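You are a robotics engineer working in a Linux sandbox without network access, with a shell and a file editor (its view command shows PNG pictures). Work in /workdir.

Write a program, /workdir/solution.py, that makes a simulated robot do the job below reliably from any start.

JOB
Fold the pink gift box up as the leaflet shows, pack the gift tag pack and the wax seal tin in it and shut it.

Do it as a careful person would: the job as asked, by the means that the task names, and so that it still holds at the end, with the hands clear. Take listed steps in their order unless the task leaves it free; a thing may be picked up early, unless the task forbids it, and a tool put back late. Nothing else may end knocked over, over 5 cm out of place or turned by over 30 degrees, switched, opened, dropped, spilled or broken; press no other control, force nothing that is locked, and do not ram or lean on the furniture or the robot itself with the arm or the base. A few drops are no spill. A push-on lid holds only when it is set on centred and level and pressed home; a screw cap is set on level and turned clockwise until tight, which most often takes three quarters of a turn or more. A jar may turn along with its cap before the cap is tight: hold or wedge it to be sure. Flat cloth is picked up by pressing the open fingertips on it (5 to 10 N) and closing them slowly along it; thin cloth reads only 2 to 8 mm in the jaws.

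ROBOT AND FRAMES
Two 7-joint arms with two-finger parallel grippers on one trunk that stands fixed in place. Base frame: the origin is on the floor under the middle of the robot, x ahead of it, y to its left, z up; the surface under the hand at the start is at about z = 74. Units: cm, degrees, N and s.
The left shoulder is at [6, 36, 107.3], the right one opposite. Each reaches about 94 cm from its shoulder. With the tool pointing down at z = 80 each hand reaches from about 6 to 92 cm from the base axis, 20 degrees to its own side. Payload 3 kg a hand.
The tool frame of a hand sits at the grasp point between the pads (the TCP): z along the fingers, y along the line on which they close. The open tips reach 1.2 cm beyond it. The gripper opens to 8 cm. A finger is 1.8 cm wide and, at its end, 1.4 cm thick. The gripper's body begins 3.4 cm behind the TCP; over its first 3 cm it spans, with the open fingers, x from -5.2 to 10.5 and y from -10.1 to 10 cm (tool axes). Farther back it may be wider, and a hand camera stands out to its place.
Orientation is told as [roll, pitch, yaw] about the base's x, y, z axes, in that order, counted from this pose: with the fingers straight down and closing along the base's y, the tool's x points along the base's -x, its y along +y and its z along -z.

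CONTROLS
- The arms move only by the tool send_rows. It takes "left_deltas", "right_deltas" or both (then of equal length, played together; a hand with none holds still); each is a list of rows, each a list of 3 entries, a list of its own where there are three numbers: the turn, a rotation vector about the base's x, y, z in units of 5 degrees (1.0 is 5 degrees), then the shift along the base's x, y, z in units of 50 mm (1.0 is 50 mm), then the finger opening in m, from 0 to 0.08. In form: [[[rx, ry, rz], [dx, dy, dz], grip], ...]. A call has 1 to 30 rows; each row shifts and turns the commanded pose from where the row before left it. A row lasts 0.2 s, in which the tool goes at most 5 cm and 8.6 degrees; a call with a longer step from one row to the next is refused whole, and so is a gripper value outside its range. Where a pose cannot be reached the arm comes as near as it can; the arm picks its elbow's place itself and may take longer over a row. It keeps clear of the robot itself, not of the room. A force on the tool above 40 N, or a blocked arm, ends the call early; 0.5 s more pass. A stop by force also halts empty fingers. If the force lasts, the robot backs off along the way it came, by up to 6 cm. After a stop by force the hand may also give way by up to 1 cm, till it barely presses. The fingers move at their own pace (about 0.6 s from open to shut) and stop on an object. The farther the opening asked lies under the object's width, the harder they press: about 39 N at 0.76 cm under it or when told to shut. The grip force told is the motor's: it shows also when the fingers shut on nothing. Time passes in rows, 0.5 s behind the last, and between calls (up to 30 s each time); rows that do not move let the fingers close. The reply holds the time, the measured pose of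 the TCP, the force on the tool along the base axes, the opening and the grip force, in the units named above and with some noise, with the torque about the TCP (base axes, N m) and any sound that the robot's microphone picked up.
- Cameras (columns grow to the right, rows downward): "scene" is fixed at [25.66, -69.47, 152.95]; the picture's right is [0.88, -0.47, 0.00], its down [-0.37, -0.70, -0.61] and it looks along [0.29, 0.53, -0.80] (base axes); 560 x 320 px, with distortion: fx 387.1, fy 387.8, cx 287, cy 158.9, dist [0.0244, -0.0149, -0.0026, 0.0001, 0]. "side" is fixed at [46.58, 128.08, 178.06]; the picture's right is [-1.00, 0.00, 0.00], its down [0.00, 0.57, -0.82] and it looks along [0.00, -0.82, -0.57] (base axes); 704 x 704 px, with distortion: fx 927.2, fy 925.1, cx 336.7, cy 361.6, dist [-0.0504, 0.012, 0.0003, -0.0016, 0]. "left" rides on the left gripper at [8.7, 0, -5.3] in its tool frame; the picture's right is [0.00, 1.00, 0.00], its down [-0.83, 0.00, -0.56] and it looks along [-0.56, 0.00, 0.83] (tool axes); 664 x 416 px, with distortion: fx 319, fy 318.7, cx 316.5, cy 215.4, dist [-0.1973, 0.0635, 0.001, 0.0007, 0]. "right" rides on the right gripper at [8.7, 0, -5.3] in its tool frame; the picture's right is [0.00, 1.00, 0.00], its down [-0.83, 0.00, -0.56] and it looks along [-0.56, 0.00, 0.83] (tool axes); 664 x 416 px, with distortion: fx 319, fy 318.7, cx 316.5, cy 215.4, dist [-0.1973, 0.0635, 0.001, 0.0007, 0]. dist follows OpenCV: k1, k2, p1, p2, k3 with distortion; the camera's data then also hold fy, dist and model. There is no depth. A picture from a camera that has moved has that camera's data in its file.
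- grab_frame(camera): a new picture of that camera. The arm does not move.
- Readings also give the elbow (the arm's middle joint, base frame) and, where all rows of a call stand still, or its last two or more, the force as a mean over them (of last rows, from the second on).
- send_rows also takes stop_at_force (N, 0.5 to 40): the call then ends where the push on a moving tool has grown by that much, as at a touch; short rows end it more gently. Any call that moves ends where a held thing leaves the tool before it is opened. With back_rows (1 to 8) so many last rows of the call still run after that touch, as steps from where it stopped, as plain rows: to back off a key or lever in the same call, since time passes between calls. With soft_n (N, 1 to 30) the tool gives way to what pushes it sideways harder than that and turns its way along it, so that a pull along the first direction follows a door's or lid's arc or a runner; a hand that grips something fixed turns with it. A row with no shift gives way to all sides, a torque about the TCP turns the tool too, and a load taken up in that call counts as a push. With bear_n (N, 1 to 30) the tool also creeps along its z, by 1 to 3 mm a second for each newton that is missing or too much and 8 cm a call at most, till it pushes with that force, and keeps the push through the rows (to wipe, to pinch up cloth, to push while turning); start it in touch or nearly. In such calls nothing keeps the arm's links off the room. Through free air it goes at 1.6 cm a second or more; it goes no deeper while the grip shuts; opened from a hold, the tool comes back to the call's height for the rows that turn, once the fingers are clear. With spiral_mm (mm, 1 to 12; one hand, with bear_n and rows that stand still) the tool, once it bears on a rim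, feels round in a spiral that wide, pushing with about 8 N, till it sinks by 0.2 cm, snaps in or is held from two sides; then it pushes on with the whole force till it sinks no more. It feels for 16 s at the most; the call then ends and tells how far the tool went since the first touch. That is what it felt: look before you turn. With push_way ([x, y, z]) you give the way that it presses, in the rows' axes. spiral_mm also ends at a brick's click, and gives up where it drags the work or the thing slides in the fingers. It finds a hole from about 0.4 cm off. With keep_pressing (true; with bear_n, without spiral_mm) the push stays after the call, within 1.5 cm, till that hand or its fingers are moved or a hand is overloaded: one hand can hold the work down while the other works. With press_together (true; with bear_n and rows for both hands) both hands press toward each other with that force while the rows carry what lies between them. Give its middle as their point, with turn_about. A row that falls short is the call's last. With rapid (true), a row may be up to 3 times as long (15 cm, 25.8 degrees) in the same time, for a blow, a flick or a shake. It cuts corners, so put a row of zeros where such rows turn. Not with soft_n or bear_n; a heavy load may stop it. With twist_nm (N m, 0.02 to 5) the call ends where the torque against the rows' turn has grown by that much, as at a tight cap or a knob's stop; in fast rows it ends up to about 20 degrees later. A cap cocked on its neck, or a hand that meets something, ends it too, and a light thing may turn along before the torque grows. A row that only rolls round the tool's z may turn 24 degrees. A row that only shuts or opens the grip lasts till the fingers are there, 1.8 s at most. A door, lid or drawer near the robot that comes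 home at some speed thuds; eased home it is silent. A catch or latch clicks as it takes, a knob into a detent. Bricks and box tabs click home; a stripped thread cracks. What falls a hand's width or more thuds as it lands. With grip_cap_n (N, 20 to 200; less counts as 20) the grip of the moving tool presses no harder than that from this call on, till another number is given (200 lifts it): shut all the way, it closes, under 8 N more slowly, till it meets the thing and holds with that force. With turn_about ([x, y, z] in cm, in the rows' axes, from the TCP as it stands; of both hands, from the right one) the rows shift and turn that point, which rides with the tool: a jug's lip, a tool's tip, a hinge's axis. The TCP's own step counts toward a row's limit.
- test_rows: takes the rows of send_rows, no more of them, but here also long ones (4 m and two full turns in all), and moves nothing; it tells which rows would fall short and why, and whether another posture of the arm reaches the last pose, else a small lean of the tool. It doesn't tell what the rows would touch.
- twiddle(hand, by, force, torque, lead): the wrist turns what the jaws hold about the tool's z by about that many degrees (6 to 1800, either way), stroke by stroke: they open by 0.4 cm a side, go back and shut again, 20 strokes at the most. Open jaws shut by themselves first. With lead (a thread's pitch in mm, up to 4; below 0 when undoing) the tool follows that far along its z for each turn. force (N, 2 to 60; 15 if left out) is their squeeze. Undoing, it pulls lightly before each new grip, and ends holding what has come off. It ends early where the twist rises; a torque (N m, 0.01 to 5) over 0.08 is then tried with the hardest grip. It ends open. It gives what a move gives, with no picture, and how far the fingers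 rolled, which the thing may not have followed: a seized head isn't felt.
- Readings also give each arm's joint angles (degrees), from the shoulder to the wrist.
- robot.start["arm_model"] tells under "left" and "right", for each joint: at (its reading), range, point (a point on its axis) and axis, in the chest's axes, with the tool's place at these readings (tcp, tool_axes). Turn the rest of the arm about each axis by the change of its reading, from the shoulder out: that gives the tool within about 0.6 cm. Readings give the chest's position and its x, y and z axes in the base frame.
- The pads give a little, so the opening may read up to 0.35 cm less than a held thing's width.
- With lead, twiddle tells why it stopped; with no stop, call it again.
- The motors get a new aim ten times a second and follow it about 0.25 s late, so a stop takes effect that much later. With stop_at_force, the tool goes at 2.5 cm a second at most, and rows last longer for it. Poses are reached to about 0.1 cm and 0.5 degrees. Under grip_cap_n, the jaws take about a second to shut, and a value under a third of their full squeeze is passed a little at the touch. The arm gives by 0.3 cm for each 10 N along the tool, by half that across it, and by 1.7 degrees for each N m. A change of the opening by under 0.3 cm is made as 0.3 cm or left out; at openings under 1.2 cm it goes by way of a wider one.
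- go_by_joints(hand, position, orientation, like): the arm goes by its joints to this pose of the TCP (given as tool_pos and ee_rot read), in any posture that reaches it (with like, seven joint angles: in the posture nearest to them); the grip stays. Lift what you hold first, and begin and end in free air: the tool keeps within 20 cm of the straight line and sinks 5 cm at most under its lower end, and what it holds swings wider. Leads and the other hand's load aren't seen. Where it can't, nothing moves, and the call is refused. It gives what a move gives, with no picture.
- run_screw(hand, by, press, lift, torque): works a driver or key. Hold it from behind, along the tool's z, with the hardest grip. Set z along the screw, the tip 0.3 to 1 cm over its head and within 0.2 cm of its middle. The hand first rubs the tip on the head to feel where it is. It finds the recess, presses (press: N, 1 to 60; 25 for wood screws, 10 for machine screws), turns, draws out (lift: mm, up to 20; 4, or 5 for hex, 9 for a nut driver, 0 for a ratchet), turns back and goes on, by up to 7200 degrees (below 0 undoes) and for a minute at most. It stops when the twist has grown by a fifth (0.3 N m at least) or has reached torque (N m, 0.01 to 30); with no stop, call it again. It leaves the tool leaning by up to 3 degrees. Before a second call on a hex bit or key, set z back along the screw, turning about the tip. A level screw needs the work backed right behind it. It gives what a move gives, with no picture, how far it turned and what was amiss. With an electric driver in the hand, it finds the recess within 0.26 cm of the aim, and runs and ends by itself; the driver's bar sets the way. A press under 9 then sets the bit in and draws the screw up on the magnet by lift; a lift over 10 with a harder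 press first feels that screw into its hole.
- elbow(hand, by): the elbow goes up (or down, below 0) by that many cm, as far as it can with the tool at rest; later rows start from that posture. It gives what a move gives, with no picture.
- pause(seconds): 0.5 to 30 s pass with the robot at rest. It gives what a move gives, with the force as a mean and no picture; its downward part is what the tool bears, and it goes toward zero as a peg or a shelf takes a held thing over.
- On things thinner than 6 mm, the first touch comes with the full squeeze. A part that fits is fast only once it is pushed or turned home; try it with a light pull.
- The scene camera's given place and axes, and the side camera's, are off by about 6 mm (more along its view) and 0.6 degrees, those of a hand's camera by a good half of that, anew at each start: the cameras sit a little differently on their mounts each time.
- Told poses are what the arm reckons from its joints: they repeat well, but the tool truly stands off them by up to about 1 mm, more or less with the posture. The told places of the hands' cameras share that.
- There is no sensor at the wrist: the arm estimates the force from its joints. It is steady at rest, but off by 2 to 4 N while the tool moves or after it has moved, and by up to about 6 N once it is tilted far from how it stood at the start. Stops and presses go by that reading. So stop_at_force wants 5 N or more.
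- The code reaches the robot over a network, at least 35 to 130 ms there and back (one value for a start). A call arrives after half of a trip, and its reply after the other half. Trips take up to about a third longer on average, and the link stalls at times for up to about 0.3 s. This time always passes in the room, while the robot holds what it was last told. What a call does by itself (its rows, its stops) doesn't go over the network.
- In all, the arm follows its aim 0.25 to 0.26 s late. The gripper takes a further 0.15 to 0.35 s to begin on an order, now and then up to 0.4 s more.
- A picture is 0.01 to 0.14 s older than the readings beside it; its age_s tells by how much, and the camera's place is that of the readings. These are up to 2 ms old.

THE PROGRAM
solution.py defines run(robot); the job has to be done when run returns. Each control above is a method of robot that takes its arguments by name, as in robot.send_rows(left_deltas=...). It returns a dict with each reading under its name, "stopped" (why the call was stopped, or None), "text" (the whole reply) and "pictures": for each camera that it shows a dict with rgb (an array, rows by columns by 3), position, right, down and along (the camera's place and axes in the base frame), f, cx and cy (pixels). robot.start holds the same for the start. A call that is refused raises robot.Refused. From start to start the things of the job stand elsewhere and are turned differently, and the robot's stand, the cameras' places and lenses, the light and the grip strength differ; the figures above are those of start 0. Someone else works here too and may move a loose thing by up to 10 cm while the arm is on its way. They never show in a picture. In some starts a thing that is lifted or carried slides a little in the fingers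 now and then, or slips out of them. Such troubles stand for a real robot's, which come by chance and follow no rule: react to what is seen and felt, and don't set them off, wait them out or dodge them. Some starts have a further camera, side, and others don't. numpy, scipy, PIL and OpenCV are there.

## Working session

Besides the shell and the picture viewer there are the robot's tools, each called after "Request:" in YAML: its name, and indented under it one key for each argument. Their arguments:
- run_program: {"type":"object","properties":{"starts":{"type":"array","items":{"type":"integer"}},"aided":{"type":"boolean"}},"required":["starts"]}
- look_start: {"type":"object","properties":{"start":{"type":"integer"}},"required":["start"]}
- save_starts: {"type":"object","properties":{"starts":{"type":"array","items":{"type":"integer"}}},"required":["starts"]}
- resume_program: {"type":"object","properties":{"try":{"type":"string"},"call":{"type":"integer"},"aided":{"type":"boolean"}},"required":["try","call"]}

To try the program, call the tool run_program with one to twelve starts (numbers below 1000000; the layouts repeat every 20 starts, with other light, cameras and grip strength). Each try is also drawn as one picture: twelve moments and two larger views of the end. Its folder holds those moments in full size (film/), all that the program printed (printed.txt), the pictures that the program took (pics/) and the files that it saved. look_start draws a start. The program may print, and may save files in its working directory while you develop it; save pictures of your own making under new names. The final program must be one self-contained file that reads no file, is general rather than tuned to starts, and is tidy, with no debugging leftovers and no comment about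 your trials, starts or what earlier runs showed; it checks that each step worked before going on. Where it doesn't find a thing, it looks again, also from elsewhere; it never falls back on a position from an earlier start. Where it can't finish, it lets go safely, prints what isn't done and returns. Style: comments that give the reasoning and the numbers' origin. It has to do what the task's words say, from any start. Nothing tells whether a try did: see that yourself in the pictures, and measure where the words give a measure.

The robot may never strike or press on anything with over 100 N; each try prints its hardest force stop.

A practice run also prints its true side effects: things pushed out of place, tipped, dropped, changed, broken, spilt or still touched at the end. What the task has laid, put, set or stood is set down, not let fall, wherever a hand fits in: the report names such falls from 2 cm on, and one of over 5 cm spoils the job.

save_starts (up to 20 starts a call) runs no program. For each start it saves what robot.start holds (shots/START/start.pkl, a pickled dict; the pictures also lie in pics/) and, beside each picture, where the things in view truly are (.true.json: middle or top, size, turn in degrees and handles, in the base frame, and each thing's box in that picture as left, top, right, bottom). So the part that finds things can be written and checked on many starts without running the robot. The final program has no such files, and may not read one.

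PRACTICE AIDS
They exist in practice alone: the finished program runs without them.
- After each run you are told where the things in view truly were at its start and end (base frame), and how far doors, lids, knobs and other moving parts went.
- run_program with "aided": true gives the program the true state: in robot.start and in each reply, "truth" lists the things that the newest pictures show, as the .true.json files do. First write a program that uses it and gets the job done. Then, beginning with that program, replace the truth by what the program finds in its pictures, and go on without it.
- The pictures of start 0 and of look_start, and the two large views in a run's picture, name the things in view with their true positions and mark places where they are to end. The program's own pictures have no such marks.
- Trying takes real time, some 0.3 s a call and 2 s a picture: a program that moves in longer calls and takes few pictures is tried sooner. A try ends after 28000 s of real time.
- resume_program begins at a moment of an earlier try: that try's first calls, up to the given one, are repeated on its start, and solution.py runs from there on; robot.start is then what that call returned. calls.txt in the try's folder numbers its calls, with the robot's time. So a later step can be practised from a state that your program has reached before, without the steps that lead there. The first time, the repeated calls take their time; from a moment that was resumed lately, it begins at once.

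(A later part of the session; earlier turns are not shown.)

Request:
run_program:
  starts: [200,203,204,206,208,210,213,216,217,219]

```text
start 200: the program ran to its end; ended at 652 s after 350 calls; force stops 0; side effects: none; picture: runs/087_start200/film.png
truly, at the start (base frame, cm): pink gift box middle [47.1, -14.0, 74.1], turned 153.0 degrees; gift tag pack middle [41.9, 14.2, 74.8], turned -21.0 degrees; pink gift box inside top [47.0, -14.2, 74.3], turned 153.0 degrees; wax seal tin middle [53.1, 13.1, 74.8], turned -76.0 degrees; pink gift box left back ear middle [51.9, -27.4, 74.1], turned to 0.0 degrees (shut 90.0, open 0.0); pink gift box left side middle [56.3, -18.7, 74.1], turned to 0.0 degrees (shut 90.0, open 0.0); pink gift box left lid wing middle [46.7, -35.5, 74.1], turned to 0.0 degrees (shut 90.0, open 0.0); pink gift box back wall middle [42.7, -22.8, 74.1], turned to -0.0 degrees (shut 90.0, open 0.0); pink gift box left front ear middle [60.8, -9.7, 74.1], turned to -0.0 degrees (shut 90.0, open 0.0); pink gift box lid middle [38.5, -31.1, 74.1], turned to 0.0 degrees (shut 90.0, open 0.0); iron type holder middle [69.0, 4.0, 75.0], turned -90.0 degrees; pink gift box inner wall middle [53.8, -0.8, 74.1], turned to 0.0 degrees (shut 90.0, open 0.0); roller handle middle [69.0, -46.1, 76.5], turned -90.0 degrees; pink gift box wall top middle [52.7, -3.0, 74.1], turned to -0.0 degrees (shut 90.0, open 0.0); pink gift box front wall middle [51.6, -5.2, 74.1], turned to -0.0 degrees (shut 90.0, open 0.0); pink gift box right front ear middle [42.5, -0.4, 74.1], turned to -0.0 degrees (shut 90.0, open 0.0)
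truly, at the end (base frame, cm): pink gift box middle [47.3, 17.5, 74.1], turned -179.0 degrees; gift tag pack middle [47.2, 14.4, 75.1], turned 91.0 degrees; pink gift box inside top [47.3, 17.4, 74.3], turned -179.0 degrees; wax seal tin middle [47.3, 20.5, 75.1], turned -121.0 degrees; pink gift box lid middle [47.3, 16.8, 78.3], turned to 93.7 degrees (shut 90.0, open 0.0); pink gift box right lid wing middle [39.6, 17.0, 76.7], turned to 92.2 degrees (shut 90.0, open 0.0); pink gift box right side middle [39.1, 17.5, 76.3], turned to 89.3 degrees (shut 90.0, open 0.0); pink gift box wall top middle [47.2, 24.9, 78.5], turned to 78.3 degrees (shut 90.0, open 0.0); pink gift box right front ear middle [41.7, 24.8, 76.3], turned to 89.5 degrees (shut 90.0, open 0.0); pink gift box right back ear middle [41.6, 10.1, 76.3], turned to 89.3 degrees (shut 90.0, open 0.0); pink gift box lid flap middle [47.2, 24.1, 76.5], turned to 85.8 degrees (shut 90.0, open 0.0); pink gift box inner wall middle [47.2, 24.5, 76.5], turned to 100.6 degrees (shut 90.0, open 0.0); pink gift box front wall middle [47.2, 25.2, 76.3], turned to 89.5 degrees (shut 90.0, open 0.0); pink gift box back wall middle [47.3, 9.8, 76.3], turned to 87.1 degrees (shut 90.0, open 0.0); pink gift box left lid wing middle [54.9, 17.2, 76.7], turned to 92.3 degrees (shut 90.0, open 0.0); pink gift box left front ear middle [52.6, 24.9, 76.3], turned to 89.5 degrees (shut 90.0, open 0.0)
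truly, parts that move: pink gift box left back ear turns from 90 (shut) to 0 (open) degrees: 0 at the start, -35.1 to 154.6 on the way, 87 at the end; pink gift box left side turns from 90 (shut) to 0 (open) degrees: 0 at the start, 0 to 148.5 on the way, 89.5 at the end; pink gift box left lid wing turns from 90 (shut) to 0 (open) degrees: 0 at the start, 0 to 162.3 on the way, 92.3 at the end; pink gift box back wall turns from 90 (shut) to 0 (open) degrees: -0 at the start, -0.6 to 90.6 on the way, 87.1 at the end; pink gift box left front ear turns from 90 (shut) to 0 (open) degrees: -0 at the start, -35.2 to 156.6 on the way, 89.5 at the end; pink gift box lid turns from 90 (shut) to 0 (open) degrees: 0 at the start, -0.3 to 93.7 on the way, 93.7 at the end; pink gift box inner wall turns from 90 (shut) to 0 (open) degrees: 0 at the start, 0 to 124.8 on the way, 100.6 at the end; pink gift box wall top turns from 90 (shut) to 0 (open) degrees: -0 at the start, -0 to 80.7 on the way, 78.3 at the end
The box is folded, packed and shut.

start 203: the program ran to its end; ended at 714 s after 378 calls; force stops 0; side effects: none; picture: runs/087_start203/film.png
truly, at the start (base frame, cm): pink gift box middle [45.1, -11.9, 74.1], turned 178.0 degrees; gift tag pack middle [39.4, 16.8, 74.8], turned 87.0 degrees; pink gift box inside top [45.1, -12.0, 74.3], turned 178.0 degrees; wax seal tin middle [49.1, 17.7, 74.8], turned -77.0 degrees; pink gift box left back ear middle [55.1, -22.0, 74.1], turned to 0.0 degrees (shut 90.0, open 0.0); pink gift box left side middle [55.4, -12.2, 74.1], turned to 0.0 degrees (shut 90.0, open 0.0); pink gift box left lid wing middle [53.8, -31.6, 74.1], turned to 0.0 degrees (shut 90.0, open 0.0); pink gift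 box back wall middle [44.8, -21.7, 74.1], turned to -0.0 degrees (shut 90.0, open 0.0); pink gift box left front ear middle [55.7, -2.2, 74.1], turned to -0.0 degrees (shut 90.0, open 0.0); gift box leaflet middle [88.3, -13.3, 87.3], turned -92.0 degrees; pink gift box lid middle [44.5, -31.0, 74.1], turned to 0.0 degrees (shut 90.0, open 0.0); iron type holder middle [64.0, 9.0, 75.0], turned -90.0 degrees; pink gift box front wall middle [45.4, -2.0, 74.1], turned to -0.0 degrees (shut 90.0, open 0.0); pink gift box wall top middle [45.5, 0.4, 74.1], turned to -0.0 degrees (shut 90.0, open 0.0); roller handle middle [64.0, -41.1, 76.5], turned -90.0 degrees; pink gift box inner wall middle [45.6, 2.9, 74.1], turned to 0.0 degrees (shut 90.0, open 0.0)
truly, at the end (base frame, cm): pink gift box middle [43.5, 18.8, 74.1], turned -179.0 degrees; gift tag pack middle [43.4, 15.6, 75.1], turned 91.0 degrees; pink gift box inside top [43.5, 18.6, 74.3], turned -179.0 degrees; wax seal tin middle [43.4, 21.6, 75.1], turned -121.0 degrees; pink gift box lid middle [43.5, 18.1, 78.4], turned to 93.3 degrees (shut 90.0, open 0.0); pink gift box right lid wing middle [35.9, 18.2, 76.8], turned to 92.5 degrees (shut 90.0, open 0.0); pink gift box right side middle [35.3, 18.6, 76.3], turned to 89.2 degrees (shut 90.0, open 0.0); pink gift box wall top middle [43.3, 26.2, 78.5], turned to 79.0 degrees (shut 90.0, open 0.0); pink gift box right back ear middle [37.9, 11.3, 76.3], turned to 89.3 degrees (shut 90.0, open 0.0); pink gift box right front ear middle [37.9, 26.0, 76.3], turned to 89.5 degrees (shut 90.0, open 0.0); pink gift box lid flap middle [43.3, 25.3, 76.6], turned to 86.2 degrees (shut 90.0, open 0.0); pink gift box inner wall middle [43.3, 25.8, 76.5], turned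 to 99.8 degrees (shut 90.0, open 0.0); pink gift box back wall middle [43.7, 11.0, 76.3], turned to 87.1 degrees (shut 90.0, open 0.0); pink gift box front wall middle [43.3, 26.5, 76.3], turned to 89.4 degrees (shut 90.0, open 0.0); pink gift box left lid wing middle [51.1, 18.5, 76.8], turned to 92.5 degrees (shut 90.0, open 0.0); pink gift box left front ear middle [48.8, 26.3, 76.3], turned to 89.5 degrees (shut 90.0, open 0.0)
truly, parts that move: pink gift box left back ear turns from 90 (shut) to 0 (open) degrees: 0 at the start, -34.4 to 156 on the way, 87.9 at the end; pink gift box left side turns from 90 (shut) to 0 (open) degrees: 0 at the start, 0 to 148.3 on the way, 89.2 at the end; pink gift box left lid wing turns from 90 (shut) to 0 (open) degrees: 0 at the start, 0 to 162.6 on the way, 92.5 at the end; pink gift box back wall turns from 90 (shut) to 0 (open) degrees: -0 at the start, -0.6 to 90.6 on the way, 87.1 at the end; pink gift box left front ear turns from 90 (shut) to 0 (open) degrees: -0 at the start, -34.4 to 155.8 on the way, 89.5 at the end; pink gift box lid turns from 90 (shut) to 0 (open) degrees: 0 at the start, -0.3 to 93.3 on the way, 93.3 at the end; pink gift box front wall turns from 90 (shut) to 0 (open) degrees: -0 at the start, -0 to 91.5 on the way, 89.4 at the end; pink gift box wall top turns from 90 (shut) to 0 (open) degrees: -0 at the start, -0 to 81 on the way, 79 at the end
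The box is folded, packed and shut.

start 204: the program ran to its end; ended at 723 s after 392 calls; force stops 0; side effects: none; picture: runs/087_start204/film.png
truly, at the start (base frame, cm): pink gift box middle [47.8, -7.8, 74.1], turned -180.0 degrees; gift tag pack middle [37.2, 15.0, 74.8], turned -24.0 degrees; pink gift box inside top [47.8, -8.0, 74.3], turned -180.0 degrees; wax seal tin middle [51.5, 15.2, 74.8], turned -75.0 degrees; pink gift box left lid wing middle [57.2, -27.1, 74.1], turned to 0.0 degrees (shut 90.0, open 0.0); pink gift box left back ear middle [58.1, -17.5, 74.1], turned to 0.0 degrees (shut 90.0, open 0.0); pink gift box lid middle [47.9, -26.9, 74.1], turned to 0.0 degrees (shut 90.0, open 0.0); pink gift box lid flap middle [48.0, -35.8, 74.1], turned to 0.0 degrees (shut 90.0, open 0.0); roller handle middle [69.0, -41.1, 76.5], turned -90.0 degrees; pink gift box back wall middle [47.8, -17.6, 74.1], turned to -0.0 degrees (shut 90.0, open 0.0); iron type holder middle [69.0, 9.0, 75.0], turned -90.0 degrees; pink gift box left side middle [58.1, -7.7, 74.1], turned to 0.0 degrees (shut 90.0, open 0.0); pink gift box right lid wing middle [38.6, -27.3, 74.1], turned to 0.0 degrees (shut 90.0, open 0.0); pink gift box inner wall middle [47.7, 7.0, 74.1], turned to 0.0 degrees (shut 90.0, open 0.0); pink gift box left front ear middle [58.0, 2.3, 74.1], turned to -0.0 degrees (shut 90.0, open 0.0); pink gift box wall top middle [47.7, 4.5, 74.1], turned to -0.0 degrees (shut 90.0, open 0.0)
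truly, at the end (base frame, cm): pink gift box middle [47.6, 17.2, 74.1], turned -179.0 degrees; gift tag pack middle [47.5, 14.1, 75.1], turned 90.0 degrees; pink gift box inside top [47.6, 17.1, 74.3], turned -179.0 degrees; wax seal tin middle [47.5, 20.1, 75.1], turned -125.0 degrees; pink gift box lid middle [47.6, 16.5, 78.4], turned to 93.4 degrees (shut 90.0, open 0.0); pink gift box right lid wing middle [39.9, 16.7, 76.7], turned to 92.3 degrees (shut 90.0, open 0.0); pink gift box right side middle [39.4, 17.1, 76.3], turned to 89.2 degrees (shut 90.0, open 0.0); pink gift box wall top middle [47.4, 24.6, 78.5], turned to 79.1 degrees (shut 90.0, open 0.0); pink gift box right front ear middle [42.0, 24.5, 76.3], turned to 89.5 degrees (shut 90.0, open 0.0); pink gift box right back ear middle [41.9, 9.8, 76.3], turned to 89.3 degrees (shut 90.0, open 0.0); pink gift box lid flap middle [47.4, 23.8, 76.6], turned to 86.1 degrees (shut 90.0, open 0.0); pink gift box inner wall middle [47.4, 24.2, 76.5], turned to 99.8 degrees (shut 90.0, open 0.0); pink gift box front wall middle [47.4, 24.9, 76.3], turned to 89.4 degrees (shut 90.0, open 0.0); pink gift box back wall middle [47.7, 9.5, 76.3], turned to 87.1 degrees (shut 90.0, open 0.0); pink gift box left lid wing middle [55.2, 16.9, 76.7], turned to 92.7 degrees (shut 90.0, open 0.0); pink gift box left front ear middle [52.9, 24.7, 76.3], turned to 89.5 degrees (shut 90.0, open 0.0)
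truly, parts that move: pink gift box left lid wing turns from 90 (shut) to 0 (open) degrees: 0 at the start, 0 to 162.8 on the way, 92.7 at the end; pink gift box left back ear turns from 90 (shut) to 0 (open) degrees: 0 at the start, -35.8 to 157.7 on the way, 89.1 at the end; pink gift box lid turns from 90 (shut) to 0 (open) degrees: 0 at the start, -0.2 to 93.5 on the way, 93.4 at the end; pink gift box lid flap turns from 90 (shut) to 0 (open) degrees: 0 at the start, -0.1 to 123.6 on the way, 86.1 at the end; pink gift box back wall turns from 90 (shut) to 0 (open) degrees: -0 at the start, -0.7 to 90.6 on the way, 87.1 at the end; pink gift box left side turns from 90 (shut) to 0 (open) degrees: 0 at the start, 0 to 148.7 on the way, 89.4 at the end; pink gift box right lid wing turns from 90 (shut) to 0 (open) degrees: 0 at the start, 0 to 162.1 on the way, 92.3 at the end; pink gift box inner wall turns from 90 (shut) to 0 (open) degrees: 0 at the start, 0 to 125.2 on the way, 99.8 at the end
packing the wax seal tin: stopped in row 5 (left hand): the held thing left the tool
The box is folded, packed and shut.

start 206: the program ran to its end; ended at 664 s after 355 calls; force stops 0; side effects: none; picture: runs/087_start206/film.png
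truly, at the start (base frame, cm): pink gift box middle [51.6, -13.3, 74.1], turned 155.0 degrees; gift tag pack middle [41.9, 16.3, 74.8], turned -102.0 degrees; pink gift box inside top [51.5, -13.4, 74.3], turned 155.0 degrees; wax seal tin middle [59.3, 20.2, 74.8], turned -105.0 degrees; pink gift box left side middle [60.9, -17.6, 74.1], turned to 0.0 degrees (shut 90.0, open 0.0); pink gift box back wall middle [47.4, -22.2, 74.1], turned to -0.0 degrees (shut 90.0, open 0.0); pink gift box left back ear middle [56.8, -26.5, 74.1], turned to 0.0 degrees (shut 90.0, open 0.0); pink gift box right front ear middle [46.4, 0.1, 74.1], turned to -0.0 degrees (shut 90.0, open 0.0); pink gift box front wall middle [55.7, -4.4, 74.1], turned to -0.0 degrees (shut 90.0, open 0.0); pink gift box left front ear middle [65.1, -8.5, 74.1], turned to -0.0 degrees (shut 90.0, open 0.0); pink gift box inner wall middle [57.8, 0.1, 74.1], turned to 0.0 degrees (shut 90.0, open 0.0); pink gift box wall top middle [56.7, -2.1, 74.1], turned to -0.0 degrees (shut 90.0, open 0.0); pink gift box right side middle [42.2, -9.0, 74.1], turned to 0.0 degrees (shut 90.0, open 0.0); pink gift box right back ear middle [38.1, -17.8, 74.1], turned to 0.0 degrees (shut 90.0, open 0.0); pink gift box lid middle [43.5, -30.6, 74.1], turned to 0.0 degrees (shut 90.0, open 0.0); pink gift box left lid wing middle [51.9, -34.8, 74.1], turned to 0.0 degrees (shut 90.0, open 0.0)
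truly, at the end (base frame, cm): pink gift box middle [47.1, 18.2, 74.1], turned -179.0 degrees; gift tag pack middle [47.3, 15.3, 75.1], turned -89.0 degrees; pink gift box inside top [47.1, 18.1, 74.3], turned -179.0 degrees; wax seal tin middle [47.0, 21.3, 75.1], turned -149.0 degrees; pink gift box lid middle [47.1, 17.5, 78.4], turned to 93.4 degrees (shut 90.0, open 0.0); pink gift box right lid wing middle [39.4, 17.7, 76.8], turned to 91.7 degrees (shut 90.0, open 0.0); pink gift box right side middle [38.9, 18.1, 76.3], turned to 89.2 degrees (shut 90.0, open 0.0); pink gift box wall top middle [46.9, 25.6, 78.5], turned to 78.3 degrees (shut 90.0, open 0.0); pink gift box right front ear middle [41.5, 25.5, 76.3], turned to 89.5 degrees (shut 90.0, open 0.0); pink gift box right back ear middle [41.4, 10.8, 76.3], turned to 89.3 degrees (shut 90.0, open 0.0); pink gift box lid flap middle [47.0, 24.8, 76.6], turned to 86.1 degrees (shut 90.0, open 0.0); pink gift box inner wall middle [46.9, 25.2, 76.5], turned to 100.6 degrees (shut 90.0, open 0.0); pink gift box front wall middle [46.9, 25.9, 76.3], turned to 89.5 degrees (shut 90.0, open 0.0); pink gift box back wall middle [47.2, 10.5, 76.3], turned to 87.1 degrees (shut 90.0, open 0.0); pink gift box left lid wing middle [54.7, 17.9, 76.8], turned to 92.3 degrees (shut 90.0, open 0.0); pink gift box left front ear middle [52.4, 25.7, 76.3], turned to 89.5 degrees (shut 90.0, open 0.0)
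truly, parts that move: pink gift box left side turns from 90 (shut) to 0 (open) degrees: 0 at the start, 0 to 147.4 on the way, 89.3 at the end; pink gift box back wall turns from 90 (shut) to 0 (open) degrees: -0 at the start, -0.7 to 90.6 on the way, 87.1 at the end; pink gift box left back ear turns from 90 (shut) to 0 (open) degrees: 0 at the start, -30.7 to 158.2 on the way, 89.2 at the end; pink gift box right front ear turns from 90 (shut) to 0 (open) degrees: -0 at the start, -47.5 to 157.6 on the way, 89.5 at the end; pink gift box front wall turns from 90 (shut) to 0 (open) degrees: -0 at the start, -0 to 91.7 on the way, 89.5 at the end; pink gift box left front ear turns from 90 (shut) to 0 (open) degrees: -0 at the start, -30.8 to 155.3 on the way, 89.5 at the end; pink gift box inner wall turns from 90 (shut) to 0 (open) degrees: 0 at the start, 0 to 123.4 on the way, 100.6 at the end; pink gift box wall top turns from 90 (shut) to 0 (open) degrees: -0 at the start, -0 to 80.6 on the way, 78.3 at the end
The box is folded, packed and shut.

start 208: the program ran to its end; ended at 672 s after 369 calls; force stops 0; side effects: none; picture: runs/087_start208/film.png
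truly, at the start (base frame, cm): pink gift box middle [44.4, -26.3, 74.1], turned -112.0 degrees; gift tag pack middle [38.7, 4.5, 74.8], turned 169.0 degrees; pink gift box inside top [44.6, -26.3, 74.3], turned -112.0 degrees; wax seal tin middle [51.9, 3.9, 74.8], turned -117.0 degrees; pink gift box right back ear middle [49.6, -39.4, 74.1], turned to 0.0 degrees (shut 90.0, open 0.0); pink gift box back wall middle [53.5, -29.9, 74.1], turned to -0.0 degrees (shut 90.0, open 0.0); pink gift box right side middle [40.6, -35.8, 74.1], turned to 0.0 degrees (shut 90.0, open 0.0); pink gift box right lid wing middle [58.9, -42.1, 74.1], turned to 0.0 degrees (shut 90.0, open 0.0); pink gift box lid middle [62.1, -33.4, 74.1], turned to 0.0 degrees (shut 90.0, open 0.0); pink gift box left back ear middle [57.3, -20.3, 74.1], turned to 0.0 degrees (shut 90.0, open 0.0); pink gift box right front ear middle [31.3, -32.1, 74.1], turned to -0.0 degrees (shut 90.0, open 0.0); pink gift box left side middle [48.2, -16.7, 74.1], turned to 0.0 degrees (shut 90.0, open 0.0); pink gift box left lid wing middle [65.9, -24.8, 74.1], turned to 0.0 degrees (shut 90.0, open 0.0); pink gift box front wall middle [35.3, -22.6, 74.1], turned to -0.0 degrees (shut 90.0, open 0.0); pink gift box lid flap middle [70.4, -36.7, 74.1], turned to 0.0 degrees (shut 90.0, open 0.0); iron type holder middle [64.0, -6.0, 75.0], turned -90.0 degrees
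truly, at the end (base frame, cm): pink gift box middle [43.5, 18.1, 74.1], turned -179.0 degrees; gift tag pack middle [43.7, 14.9, 75.1], turned -90.0 degrees; pink gift box inside top [43.5, 17.9, 74.3], turned -179.0 degrees; wax seal tin middle [43.4, 21.0, 75.1], turned -158.0 degrees; pink gift box lid middle [43.5, 17.4, 78.4], turned to 93.3 degrees (shut 90.0, open 0.0); pink gift box right lid wing middle [35.8, 17.5, 76.8], turned to 91.9 degrees (shut 90.0, open 0.0); pink gift box right side middle [35.3, 18.0, 76.3], turned to 89.2 degrees (shut 90.0, open 0.0); pink gift box wall top middle [43.4, 25.4, 78.5], turned to 78.6 degrees (shut 90.0, open 0.0); pink gift box right front ear middle [37.9, 25.3, 76.3], turned to 89.5 degrees (shut 90.0, open 0.0); pink gift box right back ear middle [37.8, 10.7, 76.3], turned to 89.5 degrees (shut 90.0, open 0.0); pink gift box lid flap middle [43.4, 24.6, 76.6], turned to 86.2 degrees (shut 90.0, open 0.0); pink gift box inner wall middle [43.4, 25.1, 76.5], turned to 100.3 degrees (shut 90.0, open 0.0); pink gift box front wall middle [43.3, 25.8, 76.3], turned to 89.4 degrees (shut 90.0, open 0.0); pink gift box back wall middle [43.6, 10.3, 76.3], turned to 87.1 degrees (shut 90.0, open 0.0); pink gift box left lid wing middle [51.1, 17.8, 76.8], turned to 92.6 degrees (shut 90.0, open 0.0); pink gift box left front ear middle [48.8, 25.5, 76.3], turned to 89.5 degrees (shut 90.0, open 0.0)
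truly, parts that move: pink gift box right back ear turns from 90 (shut) to 0 (open) degrees: 0 at the start, -60.2 to 156.8 on the way, 89.5 at the end; pink gift box back wall turns from 90 (shut) to 0 (open) degrees: -0 at the start, -0.7 to 90.6 on the way, 87.1 at the end; pink gift box right side turns from 90 (shut) to 0 (open) degrees: 0 at the start, -0.1 to 155.1 on the way, 89.2 at the end; pink gift box right lid wing turns from 90 (shut) to 0 (open) degrees: 0 at the start, -0.1 to 162.2 on the way, 91.9 at the end; pink gift box lid turns from 90 (shut) to 0 (open) degrees: 0 at the start, -0.3 to 93.3 on the way, 93.3 at the end; pink gift box left back ear turns from 90 (shut) to 0 (open) degrees: 0 at the start, -35.7 to 156.8 on the way, 88.3 at the end; pink gift box right front ear turns from 90 (shut) to 0 (open) degrees: -0 at the start, -60.3 to 158.9 on the way, 89.5 at the end; pink gift box left side turns from 90 (shut) to 0 (open) degrees: 0 at the start, 0 to 148.6 on the way, 89.2 at the end
setting the wax seal tin aside: the jaws do not hold the wax seal tin across
The box is folded, packed and shut.

start 210: the program ran to its end; ended at 700 s after 382 calls; force stops 0; side effects: none; picture: runs/087_start210/film.png
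truly, at the start (base frame, cm): pink gift box middle [47.9, -16.4, 74.1], turned 6.0 degrees; gift tag pack middle [35.7, 18.4, 74.8], turned -59.0 degrees; pink gift box inside top [47.9, -16.2, 74.3], turned 6.0 degrees; wax seal tin middle [51.1, 20.1, 74.8], turned -77.0 degrees; pink gift box lid flap middle [44.9, 11.5, 74.1], turned to 0.0 degrees (shut 90.0, open 0.0); pink gift box right front ear middle [59.2, -25.2, 74.1], turned to -0.0 degrees (shut 90.0, open 0.0); pink gift box right side middle [58.2, -15.2, 74.1], turned to 0.0 degrees (shut 90.0, open 0.0); pink gift box front wall middle [49.0, -26.1, 74.1], turned to -0.0 degrees (shut 90.0, open 0.0); pink gift box wall top middle [49.2, -28.6, 74.1], turned to -0.0 degrees (shut 90.0, open 0.0); pink gift box inner wall middle [49.5, -31.0, 74.1], turned to 0.0 degrees (shut 90.0, open 0.0); pink gift box lid middle [45.9, 2.7, 74.1], turned to 0.0 degrees (shut 90.0, open 0.0); pink gift box right lid wing middle [55.1, 3.9, 74.1], turned to 0.0 degrees (shut 90.0, open 0.0); iron type holder middle [64.0, 9.0, 75.0], turned -90.0 degrees; pink gift box right back ear middle [57.1, -5.5, 74.1], turned to 0.0 degrees (shut 90.0, open 0.0); pink gift box left lid wing middle [36.5, 1.9, 74.1], turned to 0.0 degrees (shut 90.0, open 0.0); roller handle middle [64.0, -41.1, 76.5], turned -90.0 degrees
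truly, at the end (base frame, cm): pink gift box middle [43.5, 18.3, 74.1], turned -180.0 degrees; gift tag pack middle [43.7, 15.2, 75.1], turned -91.0 degrees; pink gift box inside top [43.5, 18.1, 74.3], turned -180.0 degrees; wax seal tin middle [43.5, 21.3, 75.1], turned -121.0 degrees; pink gift box lid middle [43.5, 17.5, 78.4], turned to 93.1 degrees (shut 90.0, open 0.0); pink gift box right lid wing middle [35.9, 17.8, 76.8], turned to 92.1 degrees (shut 90.0, open 0.0); pink gift box right side middle [35.3, 18.2, 76.3], turned to 89.1 degrees (shut 90.0, open 0.0); pink gift box wall top middle [43.5, 25.6, 78.5], turned to 78.5 degrees (shut 90.0, open 0.0); pink gift box right back ear middle [37.8, 10.9, 76.3], turned to 89.3 degrees (shut 90.0, open 0.0); pink gift box right front ear middle [38.0, 25.6, 76.3], turned to 89.5 degrees (shut 90.0, open 0.0); pink gift box lid flap middle [43.5, 24.8, 76.7], turned to 86.4 degrees (shut 90.0, open 0.0); pink gift box inner wall middle [43.5, 25.2, 76.5], turned to 100.4 degrees (shut 90.0, open 0.0); pink gift box front wall middle [43.5, 25.9, 76.3], turned to 89.4 degrees (shut 90.0, open 0.0); pink gift box back wall middle [43.5, 10.5, 76.3], turned to 87.1 degrees (shut 90.0, open 0.0); pink gift box left lid wing middle [51.1, 17.8, 76.8], turned to 92.4 degrees (shut 90.0, open 0.0); pink gift box left front ear middle [48.9, 25.6, 76.3], turned to 89.5 degrees (shut 90.0, open 0.0)
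truly, parts that move: pink gift box lid flap turns from 90 (shut) to 0 (open) degrees: 0 at the start, -0.1 to 124 on the way, 86.4 at the end; pink gift box right front ear turns from 90 (shut) to 0 (open) degrees: -0 at the start, -51.1 to 156.3 on the way, 89.5 at the end; pink gift box right side turns from 90 (shut) to 0 (open) degrees: 0 at the start, 0 to 152.5 on the way, 89.1 at the end; pink gift box front wall turns from 90 (shut) to 0 (open) degrees: -0 at the start, -0.1 to 90.7 on the way, 89.4 at the end; pink gift box wall top turns from 90 (shut) to 0 (open) degrees: -0 at the start, -1.5 to 80.5 on the way, 78.5 at the end; pink gift box inner wall turns from 90 (shut) to 0 (open) degrees: 0 at the start, -1.1 to 124.4 on the way, 100.4 at the end; pink gift box lid turns from 90 (shut) to 0 (open) degrees: 0 at the start, -0.3 to 93.1 on the way, 93.1 at the end; pink gift box right lid wing turns from 90 (shut) to 0 (open) degrees: 0 at the start, 0 to 161.9 on the way, 92.1 at the end
The box is folded, packed and shut.

start 213: the program ran to its end; ended at 664 s after 369 calls; force stops 0; side effects: none; picture: runs/087_start213/film.png
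truly, at the start (base frame, cm): pink gift box middle [47.7, -18.1, 74.1], turned -174.0 degrees; gift tag pack middle [31.4, 3.7, 74.8], turned -142.0 degrees; pink gift box inside top [47.7, -18.3, 74.3], turned -174.0 degrees; wax seal tin middle [48.9, 5.0, 74.8], turned -87.0 degrees; iron type holder middle [64.0, -1.0, 75.0], turned -90.0 degrees; pink gift box back wall middle [48.8, -27.9, 74.1], turned to -0.0 degrees (shut 90.0, open 0.0); pink gift box right back ear middle [38.5, -28.9, 74.1], turned to 0.0 degrees (shut 90.0, open 0.0); pink gift box lid middle [49.7, -37.1, 74.1], turned to 0.0 degrees (shut 90.0, open 0.0); pink gift box right lid wing middle [40.5, -38.4, 74.1], turned to 0.0 degrees (shut 90.0, open 0.0); pink gift box right side middle [37.5, -19.2, 74.1], turned to 0.0 degrees (shut 90.0, open 0.0); pink gift box left back ear middle [59.0, -26.8, 74.1], turned to 0.0 degrees (shut 90.0, open 0.0); pink gift box left lid wing middle [59.0, -36.4, 74.1], turned to 0.0 degrees (shut 90.0, open 0.0); pink gift box left front ear middle [56.9, -7.1, 74.1], turned to -0.0 degrees (shut 90.0, open 0.0); pink gift box left side middle [58.0, -17.0, 74.1], turned to 0.0 degrees (shut 90.0, open 0.0); pink gift box lid flap middle [50.7, -45.9, 74.1], turned to 0.0 degrees (shut 90.0, open 0.0); pink gift box inner wall middle [46.2, -3.4, 74.1], turned to 0.0 degrees (shut 90.0, open 0.0)
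truly, at the end (base frame, cm): pink gift box middle [43.2, 17.9, 74.1], turned -179.0 degrees; gift tag pack middle [43.6, 14.6, 75.1], turned -89.0 degrees; pink gift box inside top [43.2, 17.8, 74.3], turned -179.0 degrees; wax seal tin middle [43.2, 20.9, 75.1], turned -151.0 degrees; pink gift box lid middle [43.2, 17.2, 78.3], turned to 94.0 degrees (shut 90.0, open 0.0); pink gift box right lid wing middle [35.6, 17.3, 76.7], turned to 91.9 degrees (shut 90.0, open 0.0); pink gift box right side middle [35.0, 17.8, 76.3], turned to 89.3 degrees (shut 90.0, open 0.0); pink gift box wall top middle [43.0, 25.3, 78.5], turned to 78.5 degrees (shut 90.0, open 0.0); pink gift box right back ear middle [37.6, 10.5, 76.3], turned to 89.5 degrees (shut 90.0, open 0.0); pink gift box right front ear middle [37.6, 25.2, 76.3], turned to 89.5 degrees (shut 90.0, open 0.0); pink gift box lid flap middle [43.1, 24.5, 76.5], turned to 85.6 degrees (shut 90.0, open 0.0); pink gift box inner wall middle [43.1, 24.9, 76.5], turned to 100.4 degrees (shut 90.0, open 0.0); pink gift box back wall middle [43.4, 10.2, 76.3], turned to 87.2 degrees (shut 90.0, open 0.0); pink gift box front wall middle [43.0, 25.6, 76.3], turned to 89.4 degrees (shut 90.0, open 0.0); pink gift box left lid wing middle [50.8, 17.6, 76.7], turned to 93.2 degrees (shut 90.0, open 0.0); pink gift box left front ear middle [48.5, 25.4, 76.3], turned to 89.5 degrees (shut 90.0, open 0.0)
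truly, parts that move: pink gift box back wall turns from 90 (shut) to 0 (open) degrees: -0 at the start, -0.6 to 90.6 on the way, 87.2 at the end; pink gift box right back ear turns from 90 (shut) to 0 (open) degrees: 0 at the start, -48.1 to 154.8 on the way, 89.5 at the end; pink gift box lid turns from 90 (shut) to 0 (open) degrees: 0 at the start, -0.3 to 94 on the way, 94 at the end; pink gift box right lid wing turns from 90 (shut) to 0 (open) degrees: 0 at the start, 0 to 161.9 on the way, 91.9 at the end; pink gift box right side turns from 90 (shut) to 0 (open) degrees: 0 at the start, 0 to 151.7 on the way, 89.3 at the end; pink gift box left back ear turns from 90 (shut) to 0 (open) degrees: 0 at the start, -37.6 to 156.4 on the way, 87.9 at the end; pink gift box left lid wing turns from 90 (shut) to 0 (open) degrees: 0 at the start, 0 to 164.2 on the way, 93.2 at the end; pink gift box left front ear turns from 90 (shut) to 0 (open) degrees: -0 at the start, -37.6 to 158.4 on the way, 89.5 at the end
packing the wax seal tin: stopped in row 6 (left hand): the held thing left the tool
The box is folded, packed and shut.

start 216: the program ran to its end; ended at 730 s after 389 calls; force stops 1, the hardest at 40 N; side effects: none; picture: runs/087_start216/film.png
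truly, at the start (base frame, cm): pink gift box middle [48.4, -22.3, 74.1], turned -178.0 degrees; gift tag pack middle [39.9, 14.1, 74.8], turned 163.0 degrees; pink gift box inside top [48.4, -22.5, 74.3], turned -178.0 degrees; wax seal tin middle [51.6, 13.7, 74.8], turned -76.0 degrees; iron type holder middle [64.0, 4.0, 75.0], turned -90.0 degrees; pink gift box left back ear middle [58.9, -31.8, 74.1], turned to 0.0 degrees (shut 90.0, open 0.0); pink gift box left lid wing middle [58.2, -41.5, 74.1], turned to 0.0 degrees (shut 90.0, open 0.0); roller handle middle [64.0, -46.1, 76.5], turned -90.0 degrees; pink gift box back wall middle [48.7, -32.1, 74.1], turned to -0.0 degrees (shut 90.0, open 0.0); pink gift box lid middle [48.9, -41.4, 74.1], turned to 0.0 degrees (shut 90.0, open 0.0); pink gift box left side middle [58.7, -22.0, 74.1], turned to 0.0 degrees (shut 90.0, open 0.0); pink gift box inner wall middle [48.0, -7.5, 74.1], turned to 0.0 degrees (shut 90.0, open 0.0); pink gift box lid flap middle [49.1, -50.3, 74.1], turned to 0.0 degrees (shut 90.0, open 0.0); pink gift box right lid wing middle [39.6, -42.0, 74.1], turned to 0.0 degrees (shut 90.0, open 0.0); pink gift box wall top middle [48.1, -10.0, 74.1], turned to -0.0 degrees (shut 90.0, open 0.0); pink gift box right back ear middle [38.4, -32.3, 74.1], turned to 0.0 degrees (shut 90.0, open 0.0)
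truly, at the end (base frame, cm): pink gift box middle [43.7, 17.0, 74.1], turned 180.0 degrees; gift tag pack middle [43.7, 13.8, 75.1], turned -90.0 degrees; pink gift box lid middle [43.7, 16.3, 78.3], turned to 93.8 degrees (shut 90.0, open 0.0); pink gift box right lid wing middle [36.0, 16.5, 76.7], turned to 92.2 degrees (shut 90.0, open 0.0); pink gift box right side middle [35.5, 17.0, 76.3], turned to 89.3 degrees (shut 90.0, open 0.0); pink gift box wall top middle [43.7, 24.3, 78.5], turned to 78.7 degrees (shut 90.0, open 0.0); pink gift box right back ear middle [37.9, 9.6, 76.3], turned to 89.3 degrees (shut 90.0, open 0.0); pink gift box right front ear middle [38.2, 24.3, 76.3], turned to 89.5 degrees (shut 90.0, open 0.0); pink gift box lid flap middle [43.7, 23.5, 76.5], turned to 85.8 degrees (shut 90.0, open 0.0); pink gift box inner wall middle [43.7, 24.0, 76.5], turned to 100.2 degrees (shut 90.0, open 0.0); pink gift box back wall middle [43.7, 9.2, 76.3], turned to 87.1 degrees (shut 90.0, open 0.0); pink gift box front wall middle [43.7, 24.7, 76.3], turned to 89.4 degrees (shut 90.0, open 0.0); pink gift box left lid wing middle [51.3, 16.5, 76.7], turned to 93.6 degrees (shut 90.0, open 0.0); pink gift box left front ear middle [49.1, 24.3, 76.3], turned to 89.5 degrees (shut 90.0, open 0.0); pink gift box left back ear middle [49.4, 9.6, 76.3], turned to 89.3 degrees (shut 90.0, open 0.0); pink gift box left side middle [51.8, 17.0, 76.3], turned to 89.6 degrees (shut 90.0, open 0.0)
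truly, parts that move: pink gift box left back ear turns from 90 (shut) to 0 (open) degrees: 0 at the start, -38.9 to 155.9 on the way, 89.3 at the end; pink gift box left lid wing turns from 90 (shut) to 0 (open) degrees: 0 at the start, 0 to 164.6 on the way, 93.6 at the end; pink gift box back wall turns from 90 (shut) to 0 (open) degrees: -0 at the start, -0.7 to 90.6 on the way, 87.1 at the end; pink gift box lid turns from 90 (shut) to 0 (open) degrees: 0 at the start, -0.2 to 93.8 on the way, 93.8 at the end; pink gift box left side turns from 90 (shut) to 0 (open) degrees: 0 at the start, 0 to 149.4 on the way, 89.6 at the end; pink gift box inner wall turns from 90 (shut) to 0 (open) degrees: 0 at the start, 0 to 124.8 on the way, 100.2 at the end; pink gift box lid flap turns from 90 (shut) to 0 (open) degrees: 0 at the start, -0.1 to 123.6 on the way, 85.8 at the end; pink gift box right lid wing turns from 90 (shut) to 0 (open) degrees: 0 at the start, 0 to 162.3 on the way, 92.2 at the end
folding the first side up: stopped in row 9 (left hand): the force on the tool passed its limit at 40 N (the readings are from after the stop)
The box is folded, packed and shut.

start 217: the program ran to its end; ended at 649 s after 351 calls; force stops 0; side effects: none; picture: runs/087_start217/film.png
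truly, at the start (base frame, cm): pink gift box middle [41.5, -11.6, 74.1], turned -149.0 degrees; gift tag pack middle [36.5, 17.2, 74.8], turned -69.0 degrees; pink gift box inside top [41.5, -11.8, 74.3], turned -149.0 degrees; wax seal tin middle [45.7, 16.7, 74.8], turned -92.0 degrees; pink gift box lid middle [51.4, -28.0, 74.1], turned to 0.0 degrees (shut 90.0, open 0.0); pink gift box back wall middle [46.6, -20.0, 74.1], turned to -0.0 degrees (shut 90.0, open 0.0); pink gift box left lid wing middle [59.5, -23.4, 74.1], turned to 0.0 degrees (shut 90.0, open 0.0); pink gift box left back ear middle [55.3, -14.6, 74.1], turned to 0.0 degrees (shut 90.0, open 0.0); pink gift box right lid wing middle [43.5, -33.0, 74.1], turned to 0.0 degrees (shut 90.0, open 0.0); pink gift box right back ear middle [37.7, -25.3, 74.1], turned to 0.0 degrees (shut 90.0, open 0.0); pink gift box lid flap middle [56.0, -35.5, 74.1], turned to 0.0 degrees (shut 90.0, open 0.0); iron type holder middle [64.0, 9.0, 75.0], turned -90.0 degrees; pink gift box left side middle [50.3, -6.3, 74.1], turned to 0.0 degrees (shut 90.0, open 0.0); pink gift box right side middle [32.6, -17.0, 74.1], turned to 0.0 degrees (shut 90.0, open 0.0); roller handle middle [64.0, -41.1, 76.5], turned -90.0 degrees; pink gift box left front ear middle [45.0, 2.3, 74.1], turned to -0.0 degrees (shut 90.0, open 0.0)
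truly, at the end (base frame, cm): pink gift box middle [43.3, 17.8, 74.1], turned -179.0 degrees; gift tag pack middle [43.7, 14.6, 75.1], turned -89.0 degrees; pink gift box inside top [43.3, 17.7, 74.3], turned -179.0 degrees; wax seal tin middle [43.3, 20.7, 75.1], turned -136.0 degrees; pink gift box lid middle [43.3, 17.1, 78.4], turned to 93.4 degrees (shut 90.0, open 0.0); pink gift box right lid wing middle [35.7, 17.3, 76.7], turned to 92.0 degrees (shut 90.0, open 0.0); pink gift box right side middle [35.1, 17.7, 76.3], turned to 89.2 degrees (shut 90.0, open 0.0); pink gift box wall top middle [43.2, 25.2, 78.5], turned to 78.8 degrees (shut 90.0, open 0.0); pink gift box right back ear middle [37.7, 10.4, 76.3], turned to 89.5 degrees (shut 90.0, open 0.0); pink gift box right front ear middle [37.7, 25.1, 76.3], turned to 89.5 degrees (shut 90.0, open 0.0); pink gift box lid flap middle [43.2, 24.4, 76.6], turned to 86.1 degrees (shut 90.0, open 0.0); pink gift box inner wall middle [43.2, 24.8, 76.5], turned to 100.0 degrees (shut 90.0, open 0.0); pink gift box back wall middle [43.5, 10.1, 76.3], turned to 87.1 degrees (shut 90.0, open 0.0); pink gift box front wall middle [43.2, 25.5, 76.3], turned to 89.4 degrees (shut 90.0, open 0.0); pink gift box left lid wing middle [51.0, 17.6, 76.7], turned to 92.9 degrees (shut 90.0, open 0.0); pink gift box left front ear middle [48.6, 25.3, 76.3], turned to 89.5 degrees (shut 90.0, open 0.0)
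truly, parts that move: pink gift box lid turns from 90 (shut) to 0 (open) degrees: 0 at the start, -0.3 to 93.4 on the way, 93.4 at the end; pink gift box back wall turns from 90 (shut) to 0 (open) degrees: -0 at the start, -0.6 to 90.6 on the way, 87.1 at the end; pink gift box left lid wing turns from 90 (shut) to 0 (open) degrees: 0 at the start, 0 to 163.8 on the way, 92.9 at the end; pink gift box left back ear turns from 90 (shut) to 0 (open) degrees: 0 at the start, -32.5 to 157.8 on the way, 88.8 at the end; pink gift box right lid wing turns from 90 (shut) to 0 (open) degrees: 0 at the start, 0 to 162.6 on the way, 92 at the end; pink gift box right back ear turns from 90 (shut) to 0 (open) degrees: 0 at the start, -60.3 to 155.2 on the way, 89.5 at the end; pink gift box lid flap turns from 90 (shut) to 0 (open) degrees: 0 at the start, -0.1 to 123.9 on the way, 86.1 at the end; pink gift box left side turns from 90 (shut) to 0 (open) degrees: 0 at the start, 0 to 147.8 on the way, 89.4 at the end
The box is folded, packed and shut.

start 219: the program ran to its end; ended at 656 s after 356 calls; force stops 0; side effects: none; picture: runs/087_start219/film.png
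truly, at the start (base frame, cm): pink gift box middle [47.0, -23.3, 74.1], turned 173.0 degrees; gift tag pack middle [40.5, 6.0, 74.8], turned -151.0 degrees; pink gift box inside top [47.0, -23.5, 74.3], turned 173.0 degrees; wax seal tin middle [51.8, 9.5, 74.8], turned -113.0 degrees; pink gift box back wall middle [45.9, -33.0, 74.1], turned to -0.0 degrees (shut 90.0, open 0.0); pink gift box left back ear middle [56.1, -34.2, 74.1], turned to 0.0 degrees (shut 90.0, open 0.0); pink gift box right back ear middle [35.7, -31.7, 74.1], turned to 0.0 degrees (shut 90.0, open 0.0); pink gift box left side middle [57.3, -24.5, 74.1], turned to 0.0 degrees (shut 90.0, open 0.0); pink gift box lid middle [44.8, -42.3, 74.1], turned to 0.0 degrees (shut 90.0, open 0.0); pink gift box right side middle [36.8, -22.1, 74.1], turned to 0.0 degrees (shut 90.0, open 0.0); pink gift box left lid wing middle [54.0, -43.7, 74.1], turned to 0.0 degrees (shut 90.0, open 0.0); pink gift box right lid wing middle [35.5, -41.4, 74.1], turned to 0.0 degrees (shut 90.0, open 0.0); pink gift box front wall middle [48.2, -13.5, 74.1], turned to -0.0 degrees (shut 90.0, open 0.0); pink gift box wall top middle [48.5, -11.1, 74.1], turned to -0.0 degrees (shut 90.0, open 0.0); pink gift box left front ear middle [58.5, -14.6, 74.1], turned to -0.0 degrees (shut 90.0, open 0.0); pink gift box right front ear middle [38.0, -12.1, 74.1], turned to -0.0 degrees (shut 90.0, open 0.0)
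truly, at the end (base frame, cm): pink gift box middle [47.2, 18.2, 74.1], turned -179.0 degrees; gift tag pack middle [47.6, 14.8, 75.1], turned -89.0 degrees; pink gift box inside top [47.2, 18.1, 74.3], turned -179.0 degrees; wax seal tin middle [47.2, 21.4, 75.1], turned -157.0 degrees; pink gift box lid middle [47.2, 17.5, 78.4], turned to 93.4 degrees (shut 90.0, open 0.0); pink gift box right lid wing middle [39.6, 17.7, 76.8], turned to 92.0 degrees (shut 90.0, open 0.0); pink gift box right side middle [39.0, 18.2, 76.3], turned to 89.2 degrees (shut 90.0, open 0.0); pink gift box wall top middle [47.1, 25.6, 78.5], turned to 78.1 degrees (shut 90.0, open 0.0); pink gift box right back ear middle [41.5, 10.8, 76.3], turned to 89.5 degrees (shut 90.0, open 0.0); pink gift box right front ear middle [41.6, 25.5, 76.3], turned to 89.5 degrees (shut 90.0, open 0.0); pink gift box lid flap middle [47.1, 24.8, 76.6], turned to 86.1 degrees (shut 90.0, open 0.0); pink gift box inner wall middle [47.1, 25.2, 76.5], turned to 100.7 degrees (shut 90.0, open 0.0); pink gift box back wall middle [47.3, 10.5, 76.3], turned to 87.1 degrees (shut 90.0, open 0.0); pink gift box front wall middle [47.1, 25.9, 76.3], turned to 89.5 degrees (shut 90.0, open 0.0); pink gift box left lid wing middle [54.9, 17.9, 76.8], turned to 91.8 degrees (shut 90.0, open 0.0); pink gift box left front ear middle [52.6, 25.6, 76.3], turned to 89.5 degrees (shut 90.0, open 0.0)
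truly, parts that move: pink gift box back wall turns from 90 (shut) to 0 (open) degrees: -0 at the start, -0.6 to 90.6 on the way, 87.1 at the end; pink gift box left back ear turns from 90 (shut) to 0 (open) degrees: 0 at the start, -35.4 to 157.4 on the way, 88.5 at the end; pink gift box right back ear turns from 90 (shut) to 0 (open) degrees: 0 at the start, -47 to 156.4 on the way, 89.5 at the end; pink gift box left side turns from 90 (shut) to 0 (open) degrees: 0 at the start, 0 to 148.6 on the way, 89.2 at the end; pink gift box lid turns from 90 (shut) to 0 (open) degrees: 0 at the start, -0.2 to 93.4 on the way, 93.4 at the end; pink gift box right side turns from 90 (shut) to 0 (open) degrees: 0 at the start, 0 to 151.4 on the way, 89.2 at the end; pink gift box left lid wing turns from 90 (shut) to 0 (open) degrees: 0 at the start, 0 to 161.8 on the way, 91.8 at the end; pink gift box right lid wing turns from 90 (shut) to 0 (open) degrees: 0 at the start, 0 to 162.8 on the way, 92 at the end
The box is folded, packed and shut.
```

```bash
cd /workdir; python - <<'E'
import glob,cv2,numpy as np
rows=[]
for s in (216,204,213):
    f=sorted(glob.glob(f'runs/087_start{s}/pics/*_left.png'))[-3:]
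    print(f); rows.append(np.hstack([cv2.resize(cv2.imread(x),None,fx=.7,fy=.7,interpolation=cv2.INTER_AREA) for x in f]))
cv2.imwrite('tmp/m.png',np.vstack(rows))
E
sed -n 44,75p runs/087_start216/calls.txt | tr '\n' ';'; ls runs/087_start216/pics/*.png | xargs -n1 basename | head -24 | tr '\n' ' '; ls runs/087_start216/film
```

```text
['runs/087_start216/pics/414_left.png', 'runs/087_start216/pics/434_left.png', 'runs/087_start216/pics/436_left.png']
['runs/087_start204/pics/417_left.png', 'runs/087_start204/pics/438_left.png', 'runs/087_start204/pics/440_left.png']
['runs/087_start213/pics/394_left.png', 'runs/087_start213/pics/414_left.png', 'runs/087_start213/pics/416_left.png']
44 76.7 s send_rows;45 77.7 s send_rows;46 79.5 s send_rows;47 81.1 s send_rows;48 82.0 s send_rows;49 83.6 s send_rows;50 86.4 s send_rows;51 88.0 s send_rows;52 88.8 s send_rows;53 92.1 s send_rows;54 93.6 s send_rows;55 96.6 s send_rows;56 98.9 s send_rows;57 100.1 s send_rows;58 102.4 s send_rows;59 103.2 s send_rows;60 107.0 s send_rows;61 107.8 s send_rows;62 110.0 s go_by_joints;63 110.1 s grab_frame;64 110.3 s grab_frame;65 117.4 s send_rows;66 118.2 s send_rows;67 120.0 s send_rows;68 121.6 s send_rows;69 122.4 s send_rows;70 127.8 s send_rows;71 131.4 s pause;72 133.0 s send_rows;73 134.9 s send_rows;74 136.8 s send_rows;75 140.8 s send_rows;000_left.png 000_right.png 000_scene.png 000_side.png 006_left.png 007_right.png 011_left.png 014_left.png 017_left.png 023_left.png 034_left.png 038_left.png 049_left.png 053_left.png 054_right.png 080_left.png 081_right.png 098_left.png 099_right.png 116_left.png 117_right.png 130_left.png 131_right.png 151_left.png 00_0s.png
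01_29s.png
02_65s.png
03_89s.png
04_117s.png
05_176s.png
06_219s.png
07_306s.png
08_383s.png
09_477s.png
10_664s.png
11_730s.pngxargs: basename: terminated by signal 13
```

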